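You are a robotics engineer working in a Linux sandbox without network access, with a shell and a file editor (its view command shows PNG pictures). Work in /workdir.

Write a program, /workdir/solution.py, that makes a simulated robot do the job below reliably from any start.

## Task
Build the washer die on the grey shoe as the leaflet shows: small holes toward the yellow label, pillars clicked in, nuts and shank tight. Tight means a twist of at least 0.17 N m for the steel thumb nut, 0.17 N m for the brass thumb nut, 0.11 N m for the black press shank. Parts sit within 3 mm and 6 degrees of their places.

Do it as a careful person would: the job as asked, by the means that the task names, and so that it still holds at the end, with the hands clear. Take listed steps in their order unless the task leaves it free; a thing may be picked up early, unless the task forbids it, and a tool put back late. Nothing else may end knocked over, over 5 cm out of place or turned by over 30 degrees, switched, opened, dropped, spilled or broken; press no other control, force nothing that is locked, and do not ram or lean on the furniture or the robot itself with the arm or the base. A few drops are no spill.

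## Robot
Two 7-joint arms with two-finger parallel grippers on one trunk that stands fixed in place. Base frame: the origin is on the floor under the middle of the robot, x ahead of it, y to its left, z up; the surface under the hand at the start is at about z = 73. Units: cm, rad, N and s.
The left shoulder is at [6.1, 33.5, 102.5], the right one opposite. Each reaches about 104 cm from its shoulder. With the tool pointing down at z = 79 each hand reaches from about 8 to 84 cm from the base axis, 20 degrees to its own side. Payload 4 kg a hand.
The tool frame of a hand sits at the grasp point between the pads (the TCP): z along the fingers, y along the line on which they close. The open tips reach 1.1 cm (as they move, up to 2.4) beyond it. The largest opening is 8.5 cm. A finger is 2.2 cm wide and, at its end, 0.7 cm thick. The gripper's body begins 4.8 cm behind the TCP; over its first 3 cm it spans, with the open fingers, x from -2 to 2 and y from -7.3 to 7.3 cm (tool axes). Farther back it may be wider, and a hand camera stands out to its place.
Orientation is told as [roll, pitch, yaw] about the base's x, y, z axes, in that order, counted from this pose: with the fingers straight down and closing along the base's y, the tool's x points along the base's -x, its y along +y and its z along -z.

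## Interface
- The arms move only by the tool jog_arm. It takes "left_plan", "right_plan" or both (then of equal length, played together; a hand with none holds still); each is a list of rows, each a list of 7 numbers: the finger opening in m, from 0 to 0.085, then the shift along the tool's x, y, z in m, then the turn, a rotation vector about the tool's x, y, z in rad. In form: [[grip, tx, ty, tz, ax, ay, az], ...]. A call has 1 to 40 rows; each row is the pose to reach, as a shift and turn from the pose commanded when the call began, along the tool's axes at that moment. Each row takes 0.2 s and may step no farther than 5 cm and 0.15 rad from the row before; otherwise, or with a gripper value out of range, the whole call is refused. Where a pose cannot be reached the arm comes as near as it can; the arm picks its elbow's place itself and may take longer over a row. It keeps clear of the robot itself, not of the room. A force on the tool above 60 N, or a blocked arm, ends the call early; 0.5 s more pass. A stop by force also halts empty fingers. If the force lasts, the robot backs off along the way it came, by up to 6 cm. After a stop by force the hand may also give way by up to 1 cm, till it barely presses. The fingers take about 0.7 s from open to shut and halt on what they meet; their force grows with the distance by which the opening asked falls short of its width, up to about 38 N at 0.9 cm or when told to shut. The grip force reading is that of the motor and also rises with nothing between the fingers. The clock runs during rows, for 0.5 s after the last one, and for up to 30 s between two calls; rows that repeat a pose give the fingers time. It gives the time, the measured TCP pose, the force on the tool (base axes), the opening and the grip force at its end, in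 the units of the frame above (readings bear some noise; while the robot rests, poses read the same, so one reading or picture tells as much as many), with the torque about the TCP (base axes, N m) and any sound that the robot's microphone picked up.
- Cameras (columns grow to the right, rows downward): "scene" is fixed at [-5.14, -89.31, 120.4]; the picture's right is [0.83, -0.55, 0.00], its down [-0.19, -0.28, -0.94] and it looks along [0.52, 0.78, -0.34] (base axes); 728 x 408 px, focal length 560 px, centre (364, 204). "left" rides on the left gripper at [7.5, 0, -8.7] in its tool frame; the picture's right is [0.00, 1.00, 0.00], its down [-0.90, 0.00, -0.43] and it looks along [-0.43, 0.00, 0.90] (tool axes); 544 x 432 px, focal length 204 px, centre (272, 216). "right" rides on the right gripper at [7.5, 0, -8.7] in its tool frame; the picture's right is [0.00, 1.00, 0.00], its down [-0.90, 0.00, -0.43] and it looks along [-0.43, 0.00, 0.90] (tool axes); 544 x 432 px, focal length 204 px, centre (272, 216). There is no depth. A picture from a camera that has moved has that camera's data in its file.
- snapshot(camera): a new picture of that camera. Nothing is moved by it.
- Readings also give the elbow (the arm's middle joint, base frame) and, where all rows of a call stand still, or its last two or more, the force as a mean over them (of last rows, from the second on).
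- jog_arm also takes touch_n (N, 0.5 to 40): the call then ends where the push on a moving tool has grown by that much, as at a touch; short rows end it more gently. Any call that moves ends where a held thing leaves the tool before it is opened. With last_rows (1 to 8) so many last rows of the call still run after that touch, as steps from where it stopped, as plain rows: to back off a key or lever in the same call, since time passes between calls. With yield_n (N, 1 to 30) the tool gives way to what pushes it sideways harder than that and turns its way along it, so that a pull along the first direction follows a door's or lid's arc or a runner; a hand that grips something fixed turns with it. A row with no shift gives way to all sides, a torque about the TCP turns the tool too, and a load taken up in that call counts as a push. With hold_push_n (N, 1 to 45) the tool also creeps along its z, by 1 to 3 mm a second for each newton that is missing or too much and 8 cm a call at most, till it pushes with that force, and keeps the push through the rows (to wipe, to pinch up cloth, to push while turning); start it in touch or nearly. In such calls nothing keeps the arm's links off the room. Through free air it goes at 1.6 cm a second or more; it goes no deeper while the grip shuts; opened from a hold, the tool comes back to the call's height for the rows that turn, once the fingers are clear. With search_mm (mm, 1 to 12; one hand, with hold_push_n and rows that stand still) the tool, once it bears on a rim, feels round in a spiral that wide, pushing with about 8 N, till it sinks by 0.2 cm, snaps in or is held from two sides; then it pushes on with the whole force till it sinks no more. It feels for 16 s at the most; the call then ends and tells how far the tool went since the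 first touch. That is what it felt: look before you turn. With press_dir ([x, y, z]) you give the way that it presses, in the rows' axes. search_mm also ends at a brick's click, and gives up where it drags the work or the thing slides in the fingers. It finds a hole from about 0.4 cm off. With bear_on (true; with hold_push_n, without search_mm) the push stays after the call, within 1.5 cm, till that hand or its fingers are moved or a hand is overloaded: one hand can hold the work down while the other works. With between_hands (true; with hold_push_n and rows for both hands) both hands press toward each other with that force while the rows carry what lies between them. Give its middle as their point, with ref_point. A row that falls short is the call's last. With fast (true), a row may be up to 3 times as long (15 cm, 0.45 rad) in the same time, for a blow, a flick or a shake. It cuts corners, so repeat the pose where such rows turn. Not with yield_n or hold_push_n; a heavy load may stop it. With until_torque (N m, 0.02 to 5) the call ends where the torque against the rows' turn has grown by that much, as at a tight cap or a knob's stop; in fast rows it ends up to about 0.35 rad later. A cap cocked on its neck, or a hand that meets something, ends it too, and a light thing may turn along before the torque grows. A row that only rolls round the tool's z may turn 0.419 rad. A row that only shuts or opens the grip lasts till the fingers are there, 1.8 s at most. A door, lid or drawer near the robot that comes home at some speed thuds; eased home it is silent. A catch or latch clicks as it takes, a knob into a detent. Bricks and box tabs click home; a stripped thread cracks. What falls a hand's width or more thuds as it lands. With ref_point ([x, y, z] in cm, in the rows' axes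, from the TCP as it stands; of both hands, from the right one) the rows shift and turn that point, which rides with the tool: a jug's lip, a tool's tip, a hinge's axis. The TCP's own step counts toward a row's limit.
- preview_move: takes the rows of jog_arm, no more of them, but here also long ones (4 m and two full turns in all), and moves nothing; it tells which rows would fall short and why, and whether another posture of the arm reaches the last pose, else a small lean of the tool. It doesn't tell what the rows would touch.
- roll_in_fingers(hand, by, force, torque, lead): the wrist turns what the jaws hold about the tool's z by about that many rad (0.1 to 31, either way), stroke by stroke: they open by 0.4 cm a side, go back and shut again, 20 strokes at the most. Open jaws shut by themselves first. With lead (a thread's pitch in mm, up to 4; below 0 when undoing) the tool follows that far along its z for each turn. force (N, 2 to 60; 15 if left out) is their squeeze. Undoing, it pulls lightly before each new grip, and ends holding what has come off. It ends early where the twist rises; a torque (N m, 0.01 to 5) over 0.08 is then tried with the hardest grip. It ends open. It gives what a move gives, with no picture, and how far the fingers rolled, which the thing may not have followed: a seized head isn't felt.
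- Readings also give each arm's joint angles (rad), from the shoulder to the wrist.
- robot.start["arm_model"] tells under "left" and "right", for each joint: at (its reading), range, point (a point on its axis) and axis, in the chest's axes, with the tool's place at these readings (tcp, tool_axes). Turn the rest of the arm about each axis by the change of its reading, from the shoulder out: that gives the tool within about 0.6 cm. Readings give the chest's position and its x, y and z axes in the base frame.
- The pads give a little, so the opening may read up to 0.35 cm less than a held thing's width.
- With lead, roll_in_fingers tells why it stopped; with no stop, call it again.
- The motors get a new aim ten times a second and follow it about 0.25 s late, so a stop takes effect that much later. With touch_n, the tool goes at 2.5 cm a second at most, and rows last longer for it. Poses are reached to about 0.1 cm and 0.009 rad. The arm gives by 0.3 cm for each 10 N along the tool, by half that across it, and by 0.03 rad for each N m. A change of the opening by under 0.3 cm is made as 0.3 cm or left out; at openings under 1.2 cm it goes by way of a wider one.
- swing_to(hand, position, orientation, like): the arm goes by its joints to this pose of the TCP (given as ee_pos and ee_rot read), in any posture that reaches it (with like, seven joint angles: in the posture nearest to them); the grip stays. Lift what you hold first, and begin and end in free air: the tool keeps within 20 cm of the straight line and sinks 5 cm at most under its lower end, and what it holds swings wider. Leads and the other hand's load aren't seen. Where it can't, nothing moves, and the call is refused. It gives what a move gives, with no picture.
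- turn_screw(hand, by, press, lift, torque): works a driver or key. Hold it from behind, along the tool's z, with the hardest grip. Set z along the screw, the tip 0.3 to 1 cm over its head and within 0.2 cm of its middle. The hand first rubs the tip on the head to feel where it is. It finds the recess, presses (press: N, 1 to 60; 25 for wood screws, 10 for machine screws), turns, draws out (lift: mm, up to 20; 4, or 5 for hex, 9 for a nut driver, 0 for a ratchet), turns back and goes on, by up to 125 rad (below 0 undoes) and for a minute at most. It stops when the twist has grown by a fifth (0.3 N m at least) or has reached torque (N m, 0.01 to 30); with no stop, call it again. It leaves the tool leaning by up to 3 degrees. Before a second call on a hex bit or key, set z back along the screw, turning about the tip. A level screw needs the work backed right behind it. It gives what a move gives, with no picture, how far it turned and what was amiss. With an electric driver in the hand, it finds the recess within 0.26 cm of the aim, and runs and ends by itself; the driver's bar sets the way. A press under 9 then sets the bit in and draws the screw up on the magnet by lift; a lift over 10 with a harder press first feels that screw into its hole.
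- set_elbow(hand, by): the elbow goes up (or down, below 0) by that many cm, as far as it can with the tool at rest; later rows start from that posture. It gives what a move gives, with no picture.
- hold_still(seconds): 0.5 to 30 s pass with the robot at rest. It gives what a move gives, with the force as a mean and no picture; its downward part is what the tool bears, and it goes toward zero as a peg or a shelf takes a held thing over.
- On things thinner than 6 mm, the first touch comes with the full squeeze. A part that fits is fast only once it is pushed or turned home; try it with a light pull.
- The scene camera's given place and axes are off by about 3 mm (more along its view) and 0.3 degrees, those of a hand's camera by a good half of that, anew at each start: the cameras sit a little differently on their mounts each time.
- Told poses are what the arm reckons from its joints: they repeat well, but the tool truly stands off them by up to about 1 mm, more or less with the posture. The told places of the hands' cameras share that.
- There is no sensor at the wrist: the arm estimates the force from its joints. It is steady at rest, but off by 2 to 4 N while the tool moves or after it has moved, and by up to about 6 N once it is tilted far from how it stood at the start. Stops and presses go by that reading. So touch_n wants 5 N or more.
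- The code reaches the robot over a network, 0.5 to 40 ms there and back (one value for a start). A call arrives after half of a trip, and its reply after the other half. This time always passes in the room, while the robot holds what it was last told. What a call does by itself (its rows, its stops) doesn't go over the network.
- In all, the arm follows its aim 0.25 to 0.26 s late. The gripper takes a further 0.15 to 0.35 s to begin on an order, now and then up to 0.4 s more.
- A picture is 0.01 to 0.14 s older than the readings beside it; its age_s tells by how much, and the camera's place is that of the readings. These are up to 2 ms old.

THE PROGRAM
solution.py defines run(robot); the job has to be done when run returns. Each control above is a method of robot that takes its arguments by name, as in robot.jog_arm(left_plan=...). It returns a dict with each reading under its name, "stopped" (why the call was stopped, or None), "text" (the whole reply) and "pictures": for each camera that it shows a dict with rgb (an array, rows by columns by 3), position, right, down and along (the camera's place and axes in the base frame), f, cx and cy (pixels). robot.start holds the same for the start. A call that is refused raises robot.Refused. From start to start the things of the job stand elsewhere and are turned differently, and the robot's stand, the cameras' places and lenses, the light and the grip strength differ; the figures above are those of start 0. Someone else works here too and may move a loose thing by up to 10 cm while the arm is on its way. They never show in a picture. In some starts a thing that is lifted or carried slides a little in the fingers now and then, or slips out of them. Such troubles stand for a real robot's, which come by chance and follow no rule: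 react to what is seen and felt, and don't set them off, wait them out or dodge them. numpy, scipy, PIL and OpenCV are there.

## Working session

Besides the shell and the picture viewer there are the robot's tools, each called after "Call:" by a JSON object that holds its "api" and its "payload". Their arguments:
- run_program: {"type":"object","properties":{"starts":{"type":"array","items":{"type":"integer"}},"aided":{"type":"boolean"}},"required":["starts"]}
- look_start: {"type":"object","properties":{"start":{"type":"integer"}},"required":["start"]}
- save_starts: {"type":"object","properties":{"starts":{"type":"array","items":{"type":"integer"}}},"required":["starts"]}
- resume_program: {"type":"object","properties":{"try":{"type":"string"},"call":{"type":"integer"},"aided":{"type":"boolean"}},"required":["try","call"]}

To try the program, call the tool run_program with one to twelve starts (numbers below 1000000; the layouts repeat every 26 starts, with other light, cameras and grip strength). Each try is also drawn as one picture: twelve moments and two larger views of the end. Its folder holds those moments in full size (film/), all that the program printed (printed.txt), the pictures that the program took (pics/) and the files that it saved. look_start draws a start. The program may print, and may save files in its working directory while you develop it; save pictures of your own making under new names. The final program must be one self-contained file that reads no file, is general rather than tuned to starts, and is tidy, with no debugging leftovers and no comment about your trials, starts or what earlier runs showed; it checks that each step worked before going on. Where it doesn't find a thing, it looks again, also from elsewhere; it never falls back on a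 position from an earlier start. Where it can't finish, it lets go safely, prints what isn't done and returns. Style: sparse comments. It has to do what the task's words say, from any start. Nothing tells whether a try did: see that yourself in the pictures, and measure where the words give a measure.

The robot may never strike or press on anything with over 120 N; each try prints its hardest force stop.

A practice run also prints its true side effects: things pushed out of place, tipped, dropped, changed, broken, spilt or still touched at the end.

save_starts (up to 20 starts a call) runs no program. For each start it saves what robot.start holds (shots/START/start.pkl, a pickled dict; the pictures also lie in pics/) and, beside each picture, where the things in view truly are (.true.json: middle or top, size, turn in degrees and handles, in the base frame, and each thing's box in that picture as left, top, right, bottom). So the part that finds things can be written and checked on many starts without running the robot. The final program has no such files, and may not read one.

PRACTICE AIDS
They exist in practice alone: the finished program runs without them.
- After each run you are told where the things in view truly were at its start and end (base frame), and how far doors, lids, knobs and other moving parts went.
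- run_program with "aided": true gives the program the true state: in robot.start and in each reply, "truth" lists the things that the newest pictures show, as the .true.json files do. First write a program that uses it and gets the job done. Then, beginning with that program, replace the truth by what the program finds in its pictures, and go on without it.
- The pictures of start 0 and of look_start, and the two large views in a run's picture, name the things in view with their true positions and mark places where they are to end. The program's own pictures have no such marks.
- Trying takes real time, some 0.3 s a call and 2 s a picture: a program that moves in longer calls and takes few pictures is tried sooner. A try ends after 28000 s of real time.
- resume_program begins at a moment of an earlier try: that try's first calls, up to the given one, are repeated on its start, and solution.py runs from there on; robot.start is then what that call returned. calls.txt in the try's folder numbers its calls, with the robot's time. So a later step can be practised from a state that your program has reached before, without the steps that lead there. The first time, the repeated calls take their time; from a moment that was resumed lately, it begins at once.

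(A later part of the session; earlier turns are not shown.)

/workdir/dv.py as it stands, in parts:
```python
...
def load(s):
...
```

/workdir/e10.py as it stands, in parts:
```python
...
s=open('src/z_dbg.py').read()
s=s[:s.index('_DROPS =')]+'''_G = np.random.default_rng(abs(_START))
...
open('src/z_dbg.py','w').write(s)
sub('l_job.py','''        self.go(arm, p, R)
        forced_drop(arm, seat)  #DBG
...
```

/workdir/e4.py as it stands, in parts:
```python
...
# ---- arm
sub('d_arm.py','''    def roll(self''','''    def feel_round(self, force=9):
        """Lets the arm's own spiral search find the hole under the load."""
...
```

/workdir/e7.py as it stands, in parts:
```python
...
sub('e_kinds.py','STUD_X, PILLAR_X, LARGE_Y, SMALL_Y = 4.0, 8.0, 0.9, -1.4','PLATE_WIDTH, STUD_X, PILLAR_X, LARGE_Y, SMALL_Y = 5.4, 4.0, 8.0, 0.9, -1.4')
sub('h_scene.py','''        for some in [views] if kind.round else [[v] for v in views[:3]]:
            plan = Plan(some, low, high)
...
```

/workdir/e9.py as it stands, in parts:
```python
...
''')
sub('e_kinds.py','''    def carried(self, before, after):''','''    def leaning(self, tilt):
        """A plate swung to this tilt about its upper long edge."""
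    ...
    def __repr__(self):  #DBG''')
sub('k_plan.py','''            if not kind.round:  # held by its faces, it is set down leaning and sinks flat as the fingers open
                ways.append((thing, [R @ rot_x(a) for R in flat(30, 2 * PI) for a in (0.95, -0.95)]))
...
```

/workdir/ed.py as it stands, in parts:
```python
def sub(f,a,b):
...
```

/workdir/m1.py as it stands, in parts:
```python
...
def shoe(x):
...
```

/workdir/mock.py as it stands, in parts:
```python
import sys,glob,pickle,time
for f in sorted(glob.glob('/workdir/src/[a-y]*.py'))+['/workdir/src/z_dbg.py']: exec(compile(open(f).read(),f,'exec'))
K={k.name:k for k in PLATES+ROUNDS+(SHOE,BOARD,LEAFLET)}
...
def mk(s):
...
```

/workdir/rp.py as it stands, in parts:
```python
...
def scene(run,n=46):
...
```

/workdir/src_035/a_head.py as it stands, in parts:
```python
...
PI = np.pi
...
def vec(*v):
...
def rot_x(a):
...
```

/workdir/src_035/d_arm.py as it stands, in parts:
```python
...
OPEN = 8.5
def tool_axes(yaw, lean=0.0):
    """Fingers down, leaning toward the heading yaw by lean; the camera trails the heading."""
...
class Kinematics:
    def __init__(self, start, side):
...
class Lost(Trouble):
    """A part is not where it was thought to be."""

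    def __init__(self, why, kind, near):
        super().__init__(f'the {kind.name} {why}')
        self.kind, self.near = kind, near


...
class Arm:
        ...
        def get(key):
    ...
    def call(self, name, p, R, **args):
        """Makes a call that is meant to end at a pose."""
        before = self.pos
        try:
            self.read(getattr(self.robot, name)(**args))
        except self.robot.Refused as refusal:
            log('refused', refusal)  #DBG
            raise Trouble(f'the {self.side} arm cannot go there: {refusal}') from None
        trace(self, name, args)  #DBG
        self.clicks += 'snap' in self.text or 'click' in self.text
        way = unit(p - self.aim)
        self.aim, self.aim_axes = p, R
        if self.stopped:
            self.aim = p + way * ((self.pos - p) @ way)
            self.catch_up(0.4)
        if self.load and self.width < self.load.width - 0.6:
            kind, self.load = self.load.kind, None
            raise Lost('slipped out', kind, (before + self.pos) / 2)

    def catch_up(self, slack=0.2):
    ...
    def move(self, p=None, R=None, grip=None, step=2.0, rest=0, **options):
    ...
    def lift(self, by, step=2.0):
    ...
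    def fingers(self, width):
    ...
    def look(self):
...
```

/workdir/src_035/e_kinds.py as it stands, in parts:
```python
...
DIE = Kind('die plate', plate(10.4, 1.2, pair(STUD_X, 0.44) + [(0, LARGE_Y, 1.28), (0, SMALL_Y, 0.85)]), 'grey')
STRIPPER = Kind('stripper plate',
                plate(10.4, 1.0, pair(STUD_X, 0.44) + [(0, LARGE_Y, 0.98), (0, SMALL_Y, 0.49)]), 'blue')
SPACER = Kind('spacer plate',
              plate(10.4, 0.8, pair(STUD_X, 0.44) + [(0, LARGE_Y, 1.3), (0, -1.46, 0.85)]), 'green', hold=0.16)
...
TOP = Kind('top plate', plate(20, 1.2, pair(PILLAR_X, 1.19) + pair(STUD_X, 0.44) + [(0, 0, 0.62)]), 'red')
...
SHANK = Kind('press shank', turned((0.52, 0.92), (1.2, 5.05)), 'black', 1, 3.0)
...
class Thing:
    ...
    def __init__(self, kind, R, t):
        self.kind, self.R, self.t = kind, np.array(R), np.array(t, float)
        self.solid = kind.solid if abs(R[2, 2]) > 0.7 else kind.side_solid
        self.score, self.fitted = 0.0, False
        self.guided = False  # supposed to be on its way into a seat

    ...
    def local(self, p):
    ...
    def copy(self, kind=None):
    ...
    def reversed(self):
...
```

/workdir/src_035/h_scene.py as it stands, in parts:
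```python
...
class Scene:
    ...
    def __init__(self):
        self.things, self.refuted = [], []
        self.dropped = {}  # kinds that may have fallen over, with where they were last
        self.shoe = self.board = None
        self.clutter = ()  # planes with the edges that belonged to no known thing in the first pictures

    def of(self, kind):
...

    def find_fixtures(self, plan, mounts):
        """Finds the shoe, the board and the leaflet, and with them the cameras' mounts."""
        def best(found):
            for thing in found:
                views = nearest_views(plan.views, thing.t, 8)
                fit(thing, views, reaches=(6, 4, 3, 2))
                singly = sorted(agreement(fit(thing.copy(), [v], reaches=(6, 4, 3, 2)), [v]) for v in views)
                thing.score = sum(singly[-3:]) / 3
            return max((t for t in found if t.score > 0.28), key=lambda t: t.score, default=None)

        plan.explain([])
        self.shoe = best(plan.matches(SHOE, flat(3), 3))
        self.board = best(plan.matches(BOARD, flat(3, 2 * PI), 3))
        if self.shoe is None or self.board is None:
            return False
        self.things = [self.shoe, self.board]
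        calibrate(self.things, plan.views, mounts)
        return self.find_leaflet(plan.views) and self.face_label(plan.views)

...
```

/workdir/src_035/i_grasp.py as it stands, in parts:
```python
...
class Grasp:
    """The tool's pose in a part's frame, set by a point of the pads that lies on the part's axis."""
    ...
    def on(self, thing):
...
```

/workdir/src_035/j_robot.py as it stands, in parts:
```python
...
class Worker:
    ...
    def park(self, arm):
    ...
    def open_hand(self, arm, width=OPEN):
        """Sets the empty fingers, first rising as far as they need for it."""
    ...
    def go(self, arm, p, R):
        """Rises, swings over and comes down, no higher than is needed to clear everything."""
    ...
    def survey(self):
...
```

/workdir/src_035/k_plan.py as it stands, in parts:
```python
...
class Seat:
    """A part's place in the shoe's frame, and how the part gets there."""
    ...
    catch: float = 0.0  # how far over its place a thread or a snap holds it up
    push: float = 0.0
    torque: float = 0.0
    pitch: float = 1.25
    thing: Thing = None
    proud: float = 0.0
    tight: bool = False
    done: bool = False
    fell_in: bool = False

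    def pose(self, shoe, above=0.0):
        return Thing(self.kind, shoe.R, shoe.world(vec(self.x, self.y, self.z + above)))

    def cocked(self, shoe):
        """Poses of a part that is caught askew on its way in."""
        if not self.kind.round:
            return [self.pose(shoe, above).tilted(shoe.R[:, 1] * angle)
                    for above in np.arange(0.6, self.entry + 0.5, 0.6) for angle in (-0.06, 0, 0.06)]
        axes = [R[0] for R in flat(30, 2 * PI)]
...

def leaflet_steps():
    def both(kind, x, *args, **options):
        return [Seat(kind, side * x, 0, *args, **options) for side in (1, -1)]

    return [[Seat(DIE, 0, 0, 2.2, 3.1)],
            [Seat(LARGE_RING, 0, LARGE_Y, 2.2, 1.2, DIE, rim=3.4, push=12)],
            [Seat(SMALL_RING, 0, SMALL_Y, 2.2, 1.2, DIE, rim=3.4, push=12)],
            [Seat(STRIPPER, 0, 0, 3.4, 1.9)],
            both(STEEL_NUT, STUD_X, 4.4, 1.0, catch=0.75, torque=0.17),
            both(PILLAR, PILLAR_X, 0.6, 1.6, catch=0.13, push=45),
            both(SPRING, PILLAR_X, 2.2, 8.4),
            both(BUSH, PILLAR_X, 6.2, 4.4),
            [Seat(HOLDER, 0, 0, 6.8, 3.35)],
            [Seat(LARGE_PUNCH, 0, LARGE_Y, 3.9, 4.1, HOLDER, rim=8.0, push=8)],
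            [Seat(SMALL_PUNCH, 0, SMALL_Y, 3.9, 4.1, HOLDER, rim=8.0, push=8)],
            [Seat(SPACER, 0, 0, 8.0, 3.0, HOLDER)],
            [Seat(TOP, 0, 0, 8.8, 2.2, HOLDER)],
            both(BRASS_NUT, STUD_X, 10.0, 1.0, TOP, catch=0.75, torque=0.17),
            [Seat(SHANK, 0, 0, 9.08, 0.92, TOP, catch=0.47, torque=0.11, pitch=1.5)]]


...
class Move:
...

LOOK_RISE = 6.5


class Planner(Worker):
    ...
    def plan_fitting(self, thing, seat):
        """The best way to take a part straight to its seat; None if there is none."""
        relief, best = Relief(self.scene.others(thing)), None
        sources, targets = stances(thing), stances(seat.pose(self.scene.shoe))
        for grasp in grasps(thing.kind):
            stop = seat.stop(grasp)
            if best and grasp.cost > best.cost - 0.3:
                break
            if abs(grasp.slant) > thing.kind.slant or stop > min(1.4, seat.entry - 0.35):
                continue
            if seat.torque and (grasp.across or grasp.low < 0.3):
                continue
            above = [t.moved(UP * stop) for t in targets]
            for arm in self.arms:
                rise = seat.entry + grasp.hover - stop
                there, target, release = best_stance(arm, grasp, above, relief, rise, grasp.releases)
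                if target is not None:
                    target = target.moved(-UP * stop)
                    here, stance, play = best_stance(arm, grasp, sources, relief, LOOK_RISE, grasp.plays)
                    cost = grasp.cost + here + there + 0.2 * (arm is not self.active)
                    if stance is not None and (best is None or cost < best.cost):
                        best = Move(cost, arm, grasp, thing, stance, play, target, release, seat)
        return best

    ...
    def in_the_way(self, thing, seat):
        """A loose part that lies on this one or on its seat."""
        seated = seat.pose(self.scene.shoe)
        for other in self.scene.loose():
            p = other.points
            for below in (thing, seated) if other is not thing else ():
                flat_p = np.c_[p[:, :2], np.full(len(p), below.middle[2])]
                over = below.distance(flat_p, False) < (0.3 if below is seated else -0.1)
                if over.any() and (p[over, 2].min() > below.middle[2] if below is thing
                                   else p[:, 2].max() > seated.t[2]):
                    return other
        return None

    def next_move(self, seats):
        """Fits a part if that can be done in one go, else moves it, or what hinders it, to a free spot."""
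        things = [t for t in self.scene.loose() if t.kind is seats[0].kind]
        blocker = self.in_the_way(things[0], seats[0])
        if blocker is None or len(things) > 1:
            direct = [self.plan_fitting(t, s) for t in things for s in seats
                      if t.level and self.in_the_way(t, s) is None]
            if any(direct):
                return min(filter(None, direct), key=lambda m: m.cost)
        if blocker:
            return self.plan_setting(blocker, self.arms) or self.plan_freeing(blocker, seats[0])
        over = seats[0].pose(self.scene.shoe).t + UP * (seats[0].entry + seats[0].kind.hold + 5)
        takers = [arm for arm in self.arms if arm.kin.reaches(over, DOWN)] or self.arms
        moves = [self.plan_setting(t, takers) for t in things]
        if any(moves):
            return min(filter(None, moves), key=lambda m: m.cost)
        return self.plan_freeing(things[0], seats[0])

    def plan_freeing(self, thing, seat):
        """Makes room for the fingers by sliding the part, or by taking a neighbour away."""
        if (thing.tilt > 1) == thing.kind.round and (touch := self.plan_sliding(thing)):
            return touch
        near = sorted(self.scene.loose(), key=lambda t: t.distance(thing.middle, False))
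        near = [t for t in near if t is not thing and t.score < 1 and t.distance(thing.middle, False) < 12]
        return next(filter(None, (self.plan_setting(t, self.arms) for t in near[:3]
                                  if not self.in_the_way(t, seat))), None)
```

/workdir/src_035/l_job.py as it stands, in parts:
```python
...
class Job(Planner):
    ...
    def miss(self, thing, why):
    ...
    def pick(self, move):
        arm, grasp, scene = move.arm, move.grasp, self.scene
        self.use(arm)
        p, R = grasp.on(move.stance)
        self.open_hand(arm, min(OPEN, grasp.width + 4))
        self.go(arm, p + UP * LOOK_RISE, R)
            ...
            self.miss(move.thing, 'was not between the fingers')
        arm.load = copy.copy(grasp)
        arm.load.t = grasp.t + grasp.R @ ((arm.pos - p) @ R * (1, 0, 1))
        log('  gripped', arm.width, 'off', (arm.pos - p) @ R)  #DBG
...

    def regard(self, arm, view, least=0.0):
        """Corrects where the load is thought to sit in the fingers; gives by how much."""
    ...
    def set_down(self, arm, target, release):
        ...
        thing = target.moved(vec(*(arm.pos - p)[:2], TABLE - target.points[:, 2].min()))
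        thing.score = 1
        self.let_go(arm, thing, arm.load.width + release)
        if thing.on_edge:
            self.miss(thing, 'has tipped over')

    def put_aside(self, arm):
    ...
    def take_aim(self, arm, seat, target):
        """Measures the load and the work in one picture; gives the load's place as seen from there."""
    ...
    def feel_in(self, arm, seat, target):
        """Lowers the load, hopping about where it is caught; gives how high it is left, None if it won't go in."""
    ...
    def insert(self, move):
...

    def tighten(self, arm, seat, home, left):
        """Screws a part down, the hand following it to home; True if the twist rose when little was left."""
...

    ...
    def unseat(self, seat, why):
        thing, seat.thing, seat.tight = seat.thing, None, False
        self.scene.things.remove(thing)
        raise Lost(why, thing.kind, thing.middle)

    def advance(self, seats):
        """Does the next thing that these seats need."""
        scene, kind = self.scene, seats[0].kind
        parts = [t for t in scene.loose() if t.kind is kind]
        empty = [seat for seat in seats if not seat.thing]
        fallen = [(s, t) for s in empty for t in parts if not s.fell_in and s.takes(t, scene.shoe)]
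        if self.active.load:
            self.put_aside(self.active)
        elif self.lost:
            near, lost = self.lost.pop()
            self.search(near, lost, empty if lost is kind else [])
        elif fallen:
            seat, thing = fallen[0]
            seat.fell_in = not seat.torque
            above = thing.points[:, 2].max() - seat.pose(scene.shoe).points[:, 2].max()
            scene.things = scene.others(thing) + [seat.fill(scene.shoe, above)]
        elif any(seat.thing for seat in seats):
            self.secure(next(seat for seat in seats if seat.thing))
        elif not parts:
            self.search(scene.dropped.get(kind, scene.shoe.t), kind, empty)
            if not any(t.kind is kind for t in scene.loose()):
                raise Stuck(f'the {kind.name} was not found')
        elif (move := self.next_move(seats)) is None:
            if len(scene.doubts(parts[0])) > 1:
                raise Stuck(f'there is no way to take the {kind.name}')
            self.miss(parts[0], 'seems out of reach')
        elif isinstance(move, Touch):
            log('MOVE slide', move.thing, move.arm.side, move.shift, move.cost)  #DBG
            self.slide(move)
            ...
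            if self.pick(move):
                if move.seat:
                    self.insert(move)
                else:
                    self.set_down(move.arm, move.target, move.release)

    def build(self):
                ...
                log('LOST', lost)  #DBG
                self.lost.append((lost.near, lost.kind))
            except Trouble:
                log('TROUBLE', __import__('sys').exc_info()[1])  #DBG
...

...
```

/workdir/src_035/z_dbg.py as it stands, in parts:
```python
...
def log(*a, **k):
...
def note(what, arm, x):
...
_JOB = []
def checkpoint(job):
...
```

```bash
cd /workdir && cat > e11.py <<'EOF'
from ed import sub
sub('d_arm.py','''    def __init__(self, why, kind, near):
        super().__init__(f'the {kind.name} {why}')
        self.kind, self.near = kind, near
''','''    def __init__(self, why, kind, near, falling=None):
        super().__init__(f'the {kind.name} {why}')
        self.kind, self.near, self.falling = kind, near, falling
''')
sub('d_arm.py','''"""A part is not where it was thought to be."""''','''"""A part is not where it was thought to be; falling is its pose as it began to fall."""''')
sub('d_arm.py','''            kind, self.load = self.load.kind, None
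            raise Lost('slipped out', kind, (before + self.pos) / 2)
''','''            part, self.load = self.load.part(self.pos, self.axes), None
            raise Lost('slipped out', part.kind, (before + self.pos) / 2, part)
''')
sub('h_scene.py','''        self.shoe = self.board = None
''','''        self.fell = {}  # plates that have dropped, with where their own x axis then pointed
        self.senses = {}  # -1 for plates whose own x axis runs against that of their model
        self.shoe = self.board = None
''')
sub('h_scene.py','''    def find_fixtures(self, plan, mounts):''','''    def note_fall(self, thing):
        if thing and thing.kind in (DIE, STRIPPER, SPACER, TOP):
            self.fell[thing.kind] = self.senses.get(thing.kind, 1) * thing.R[:, 0]

    def note_grip(self, thing):
        if thing.kind in self.fell and thing.kind is not TOP:
            self.senses[thing.kind] = self.sense(thing)
            del self.fell[thing.kind]

    def sense(self, thing):
        """-1 for a plate that seems to have spun round in a fall, as it has rolled over; 0 if its holes can't tell."""
        if thing.kind not in self.fell:
            return self.senses.get(thing.kind, 1)
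        return 0 if thing.kind is TOP else -1 if thing.R[:, 0] @ self.fell[thing.kind] < -0.2 else 1

    def upside_down(self, thing):
        return self.sense(thing) < 0 and not thing.on_edge

    def find_fixtures(self, plan, mounts):''')
sub('k_plan.py','''    fell_in: bool = False
''','''    fell_in: bool = False
    trial: bool = False  # the part is only tried here, and taken out again
''')
sub('k_plan.py','''            [Seat(SHANK, 0, 0, 9.08, 0.92, TOP, catch=0.47, torque=0.11, pitch=1.5)]]
''','''            [shank_seat(0, 0, 8.8)]]
''')
sub('k_plan.py','''def leaflet_steps():''','''def shank_seat(x, y, z, **options):
    """The shank's place in a top plate that lies there."""
    return Seat(SHANK, x, y, z + 0.28, 0.92, TOP, catch=0.47, torque=0.11, pitch=1.5, **options)


def leaflet_steps():''')
sub('k_plan.py','''                    cost = grasp.cost + here + there
                    if target is not None and (best is None or cost < best.cost):
                        best = Move(cost, arm, grasp, thing, stance, play, target, release)
''','''                    cost = grasp.cost + here + there + 3 * (self.scene.upside_down(thing) and not grasp.across)
                    if target is not None and (best is None or cost < best.cost):
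                        best = Move(cost, arm, grasp, thing, stance, play, target, release)
''')
sub('k_plan.py','''            for below in (thing, seated) if other is not thing else ():''','''            for below in (thing, seated) if other is not thing and other.kind is not seat.base else ():''')
sub('k_plan.py','''                      if t.level and self.in_the_way(t, s) is None]''','''                      if t.level and self.scene.sense(t) > 0 and self.in_the_way(t, s) is None]''')
sub('l_job.py','''        arm.load = copy.copy(grasp)
''','''        scene.note_grip(move.thing)
        arm.load = copy.copy(grasp)
''')
sub('l_job.py','''            self.miss(thing, 'has tipped over')
''','''            self.scene.things.remove(thing)
            raise Lost('has tipped over', thing.kind, thing.middle, thing)

    def turn_over(self, giver):
        """Passes a plate to the other hand, which takes it from its far side."""
        taker = next(arm for arm in self.arms if arm is not giver)
        level = {arm: rot_x(-arm.kin.sign * PI / 2) @ tool_axes(PI) for arm in self.arms}
        self.go(giver, HANDOVER, level[giver])
        self.regard(giver, giver.look(), 0.15)
        part = giver.load.part(giver.pos, giver.axes).reversed()
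        taken = (part.middle - giver.pos) @ giver.axes[:, 0]
        holds = [Grasp(part.kind, 0, taken - np.copysign(2.9, taken), 0, part.kind.hold, 0, yaw) for yaw in (0, PI)]
        grasp = max(holds, key=lambda g: g.on(part)[1][:, 0] @ level[taker][:, 0])
        p, R = grasp.on(part)
        log('  handover', taken, grasp.across, p, giver.pos)  #DBG
        self.open_hand(taker)
        try:
            self.go(taker, p - 9 * R[:, 2], R)
            taker.move(p - 3 * R[:, 2], grip=grasp.width + 1.8, rest=1)
            taker.move(p, step=0.5, rest=1)
            note('grip', taker, taker.look())  #DBG
            taker.fingers(0)
            if abs(taker.width - grasp.width) < 0.4:
                giver.load, taker.load, self.active = None, grasp, taker
                self.scene.senses[part.kind] = 1
        finally:
            empty = giver if taker.load else taker
            empty.fingers(OPEN)
            empty.move(empty.aim - 14 * empty.aim_axes[:, 2])
            self.park(empty)
''')
sub('k_plan.py','''LOOK_RISE = 6.5
''','''LOOK_RISE = 6.5
HANDOVER = vec(48, 0, 98)
''')
sub('l_job.py','''    def tighten(self, arm, seat, home, left):''','''    def try_thread(self, move):
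        """Tells which face of the top plate is up: from the wrong one, the shank sinks in and meets no thread."""
        arm, seat = move.arm, move.seat
        left = self.feel_in(arm, seat, self.take_aim(arm, seat, move.target))
        if left is not None:
            home = arm.pos[2] - left
            arm.move(vec(*arm.aim[:2], home), step=0.2, rest=1)
            log('  thread?', left, arm.pos[2] - home)  #DBG
            self.scene.senses[TOP] = 1 if arm.pos[2] > home + seat.catch / 2 else -1
            del self.scene.fell[TOP]
            arm.lift(seat.entry + 1.5, 0.3)

    def tighten(self, arm, seat, home, left):''')
sub('l_job.py','''        elif (move := self.next_move(seats)) is None:''','''        elif not scene.sense(parts[0]) and parts[0].placed:
            self.advance([shank_seat(*scene.shoe.local(parts[0].t), trial=True, fell_in=True)])
        elif (move := self.next_move(seats)) is None:''')
sub('l_job.py','''                if move.seat:
                    self.insert(move)
                else:
                    self.set_down(move.arm, move.target, move.release)
''','''                self.deliver(move)
''')
sub('l_job.py','''    def advance(self, seats):''','''    def deliver(self, move):
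        if move.seat and move.seat.trial:
            self.try_thread(move)
        elif move.seat:
            self.insert(move)
        elif self.scene.upside_down(move.thing):
            self.turn_over(move.arm)
        else:
            self.set_down(move.arm, move.target, move.release)

    def advance(self, seats):''')
sub('l_job.py','''                self.lost.append((lost.near, lost.kind))
''','''                self.scene.note_fall(lost.falling)
                self.lost.append((lost.near, lost.kind))
''')
sub('l_job.py','''        thing.score = 1
''','''        thing.score, thing.placed = 1, True
''')
sub('k_plan.py','t is not thing and t.score < 1 and','t is not thing and not t.placed and')
sub('e_kinds.py','''        self.guided = False''','''        self.placed = False  # set down on a free spot
        self.guided = False''')
open('src/z_dbg.py','a').write('''def _flip_test(job):
    job.survey(); S = job.scene; _JOB[:] = [job]
    def settle_kind(kind):
        seats = [s for st in job.steps for s in st if s.kind is kind]
        for _ in range(14):
            if not job.active.load and not job.lost and S.of(kind) and S.sense(S.of(kind)[0]) > 0: return log('SETTLED', S.of(kind))
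            checkpoint(job)
            try: job.advance(seats)
            except Lost as e: log('LOST', e); S.note_fall(e.falling); job.lost.append((e.near, e.kind))
            except Trouble as e: log('TROUBLE', e)
    for kind in [[TOP], [DIE, SPACER]][_START % 2]:
        S.senses[kind] = -1; settle_kind(kind)
        for _ in range(2 * (kind is TOP)): S.note_fall(S.of(TOP)[0]); settle_kind(TOP)
if 400 <= _START < 500: Job.build = _flip_test
''')
EOF
python3 e11.py; cat > g4.py <<'EOF'
import mock
from mock import *
for s,n in((1,400),(1,401),(8,400)):
    R,job=mk(s); mock._START=n
    for a in job.arms: job.park(a)
    mock._flip_test(job); print('calls',R.n,job.scene.senses.values())
EOF
timeout 300 python3 g4.py 2>&1 | cut -c1-200 | tail -32
```

```text
3s MOVE <spacer plate [35.94 12.14 73.4 ] tilt 0 yaw 11.0 s 0.00> left <spacer plate [36.  12.  73.4] tilt 0 yaw -30.0 s 0.00> cost 1.08 slant 0 across 1 low 0.16 play 1.8
calls 66 dict_values([1, 1])
4s MOVE <top plate [68.13 25.8  73.6 ] tilt 0 yaw 91.9 s 0.00> left <top plate [ 34.  -28.   73.6] tilt 0 yaw 0.0 s 0.00> cost 1.73 slant 0 across 1 low 0.2 play 1.1
4s MOVE <press shank [ 49.02 -36.58  74.2 ] tilt 90 yaw -75.5 s 0.00> right <press shank [ 46.   -38.    75.53] tilt 0 yaw 135.0 s 0.00> cost 2.51 slant 0.68 across 0 low 3.0 play 1.8
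4s MOVE <press shank [ 46.   -38.    75.53] tilt 0 yaw 135.0 s 1.00> right <press shank [ 46.   -38.    75.53] tilt 0 yaw 90.0 s 0.00> cost 0.03 slant 0 across 0 low 3.0 play 1.8
5s MOVE <press shank [ 46.   -38.    75.53] tilt 0 yaw 90.0 s 1.00> right <press shank [ 46.   -38.    75.53] tilt 0 yaw 90.0 s 0.00> cost 0.03 slant 0 across 0 low 3.0 play 1.8
5s MOVE <press shank [ 46.   -38.    75.53] tilt 0 yaw 90.0 s 1.00> right <press shank [ 46.   -38.    75.53] tilt 0 yaw 90.0 s 0.00> cost 0.03 slant 0 across 0 low 3.0 play 1.8
5s MOVE <press shank [ 46.   -38.    75.53] tilt 0 yaw 90.0 s 1.00> right <press shank [ 46.   -38.    75.53] tilt 0 yaw 90.0 s 0.00> cost 0.03 slant 0 across 0 low 3.0 play 1.8
5s MOVE <press shank [ 46.   -38.    75.53] tilt 0 yaw 90.0 s 1.00> right <press shank [ 46.   -38.    75.53] tilt 0 yaw 90.0 s 0.00> cost 0.03 slant 0 across 0 low 3.0 play 1.8
6s MOVE <press shank [ 46.   -38.    75.53] tilt 0 yaw 90.0 s 1.00> right <press shank [ 46.   -38.    75.53] tilt 0 yaw 90.0 s 0.00> cost 0.03 slant 0 across 0 low 3.0 play 1.8
6s MOVE <press shank [ 46.   -38.    75.53] tilt 0 yaw 90.0 s 1.00> right <press shank [ 46.   -38.    75.53] tilt 0 yaw 90.0 s 0.00> cost 0.03 slant 0 across 0 low 3.0 play 1.8
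6s MOVE <press shank [ 46.   -38.    75.53] tilt 0 yaw 90.0 s 1.00> right <press shank [ 46.   -38.    75.53] tilt 0 yaw 90.0 s 0.00> cost 0.03 slant 0 across 0 low 3.0 play 1.8
6s MOVE <press shank [ 46.   -38.    75.53] tilt 0 yaw 90.0 s 1.00> right <press shank [ 46.   -38.    75.53] tilt 0 yaw 90.0 s 0.00> cost 0.03 slant 0 across 0 low 3.0 play 1.8
7s MOVE <press shank [ 46.   -38.    75.53] tilt 0 yaw 90.0 s 1.00> right <press shank [ 46.   -38.    75.53] tilt 0 yaw 90.0 s 0.00> cost 0.03 slant 0 across 0 low 3.0 play 1.8
7s MOVE <press shank [ 46.   -38.    75.53] tilt 0 yaw 90.0 s 1.00> right <press shank [ 46.   -38.    75.53] tilt 0 yaw 90.0 s 0.00> cost 0.03 slant 0 across 0 low 3.0 play 1.8
7s MOVE <press shank [ 46.   -38.    75.53] tilt 0 yaw 90.0 s 1.00> right <press shank [ 46.   -38.    75.53] tilt 0 yaw 90.0 s 0.00> cost 0.03 slant 0 across 0 low 3.0 play 1.8
7s MOVE <press shank [ 46.   -38.    75.53] tilt 0 yaw 90.0 s 1.00> right <press shank [ 46.   -38.    75.53] tilt 0 yaw 90.0 s 0.00> cost 0.03 slant 0 across 0 low 3.0 play 1.8
8s MOVE <press shank [ 46.   -38.    75.53] tilt 0 yaw 90.0 s 1.00> right <press shank [ 46.   -38.    75.53] tilt 0 yaw 90.0 s 0.00> cost 0.03 slant 0 across 0 low 3.0 play 1.8
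8s MOVE <press shank [ 46.   -38.    75.53] tilt 0 yaw 90.0 s 1.00> right <press shank [ 46.   -38.    75.53] tilt 0 yaw 90.0 s 0.00> cost 0.03 slant 0 across 0 low 3.0 play 1.8
8s MOVE <press shank [ 46.   -38.    75.53] tilt 0 yaw 90.0 s 1.00> right <press shank [ 46.   -38.    75.53] tilt 0 yaw 90.0 s 0.00> cost 0.03 slant 0 across 0 low 3.0 play 1.8
8s MOVE <press shank [ 46.   -38.    75.53] tilt 0 yaw 90.0 s 1.00> right <press shank [ 46.   -38.    75.53] tilt 0 yaw 90.0 s 0.00> cost 0.03 slant 0 across 0 low 3.0 play 1.8
9s MOVE <press shank [ 46.   -38.    75.53] tilt 0 yaw 90.0 s 1.00> right <press shank [ 46.   -38.    75.53] tilt 0 yaw 90.0 s 0.00> cost 0.03 slant 0 across 0 low 3.0 play 1.8
9s MOVE <press shank [ 46.   -38.    75.53] tilt 0 yaw 90.0 s 1.00> right <press shank [ 46.   -38.    75.53] tilt 0 yaw 90.0 s 0.00> cost 0.03 slant 0 across 0 low 3.0 play 1.8
9s MOVE <press shank [ 46.   -38.    75.53] tilt 0 yaw 90.0 s 1.00> right <press shank [ 46.   -38.    75.53] tilt 0 yaw 90.0 s 0.00> cost 0.03 slant 0 across 0 low 3.0 play 1.8
9s MOVE <press shank [ 46.   -38.    75.53] tilt 0 yaw 90.0 s 1.00> right <press shank [ 46.   -38.    75.53] tilt 0 yaw 90.0 s 0.00> cost 0.03 slant 0 across 0 low 3.0 play 1.8
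10s MOVE <press shank [ 46.   -38.    75.53] tilt 0 yaw 90.0 s 1.00> right <press shank [ 46.   -38.    75.53] tilt 0 yaw 90.0 s 0.00> cost 0.03 slant 0 across 0 low 3.0 play 1.8
10s MOVE <press shank [ 46.   -38.    75.53] tilt 0 yaw 90.0 s 1.00> right <press shank [ 46.   -38.    75.53] tilt 0 yaw 90.0 s 0.00> cost 0.03 slant 0 across 0 low 3.0 play 1.8
10s MOVE <press shank [ 46.   -38.    75.53] tilt 0 yaw 90.0 s 1.00> right <press shank [ 46.   -38.    75.53] tilt 0 yaw 90.0 s 0.00> cost 0.03 slant 0 across 0 low 3.0 play 1.8
10s MOVE <press shank [ 46.   -38.    75.53] tilt 0 yaw 90.0 s 1.00> right <press shank [ 46.   -38.    75.53] tilt 0 yaw 90.0 s 0.00> cost 0.03 slant 0 across 0 low 3.0 play 1.8
11s MOVE <press shank [ 46.   -38.    75.53] tilt 0 yaw 90.0 s 1.00> right <press shank [ 46.   -38.    75.53] tilt 0 yaw 90.0 s 0.00> cost 0.03 slant 0 across 0 low 3.0 play 1.8
11s MOVE <press shank [ 46.   -38.    75.53] tilt 0 yaw 90.0 s 1.00> right <press shank [ 46.   -38.    75.53] tilt 0 yaw 90.0 s 0.00> cost 0.03 slant 0 across 0 low 3.0 play 1.8
calls 403 dict_values([1])
```

```bash
cd /workdir && ls && wc -l src/*.py
```

```text
a1.py
a10.py
a11.py
a12.py
a13.py
a14.py
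a15.py
a16.py
a17.py
a18.py
a19.py
a2.py
a3.py
a4.py
a5.py
a6.py
a7.py
a8.py
a9.py
an.py
b1.py
b2.py
b3.py
b4.py
b5.py
b6.py
b7.py
b8.py
build.py
c1.py
crop.py
cs.py
dv.py
e1.py
e10.py
e11.py
e2.py
e3.py
e4.py
e5.py
e6.py
e7.py
e8.py
e9.py
ed.py
ends.py
ep.py
episodes.pkl
ev.sh
exp1.py
exp2.py
exp3.py
exp_drag.py
f1.py
f2.py
f3.py
f4.py
f5.py
f6.py
f7.py
f8.py
g1.py
g2.py
g3.py
g4.py
geo.py
hook.py
hook2.py
kin0.py
lib0.py
m1.py
m2.py
m3.py
m4.py
meas.py
mid.py
mock.py
mock2.py
mock3.py
mock4.py
mode.txt
mont.py
mount0.pkl
o1.txt
o2.txt
p1.py
pics
pm.py
r1.py
r2.py
r3.py
r4.py
r5.py
r6.py
resume.txt
rng.py
rp.py
runs
seg.sh
shots
solution.py
solution_010.py
solution_014.py
solution_015.py
solution_032.py
solution_034.py
src
src_010
src_014
src_015
src_016pre
src_020
src_023
src_025
src_029
src_032
src_034
src_035
src_v1
st.py
start0
t.py
t1.py
t13.py
t14.py
t15.py
t16.py
t17.py
t18.py
t2.py
t3.py
t4.py
t5.py
t6.py
t7.py
t8.py
t9.py
tr.sh
v
xhead.py
    56 src/a_head.py
    93 src/b_solid.py
    91 src/c_view.py
   242 src/d_arm.py
   157 src/e_kinds.py
   160 src/f_fit.py
   189 src/g_find.py
   250 src/h_scene.py
   161 src/i_grasp.py
   267 src/j_robot.py
   293 src/k_plan.py
   491 src/l_job.py
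    91 src/z_dbg.py
  2541 total
```

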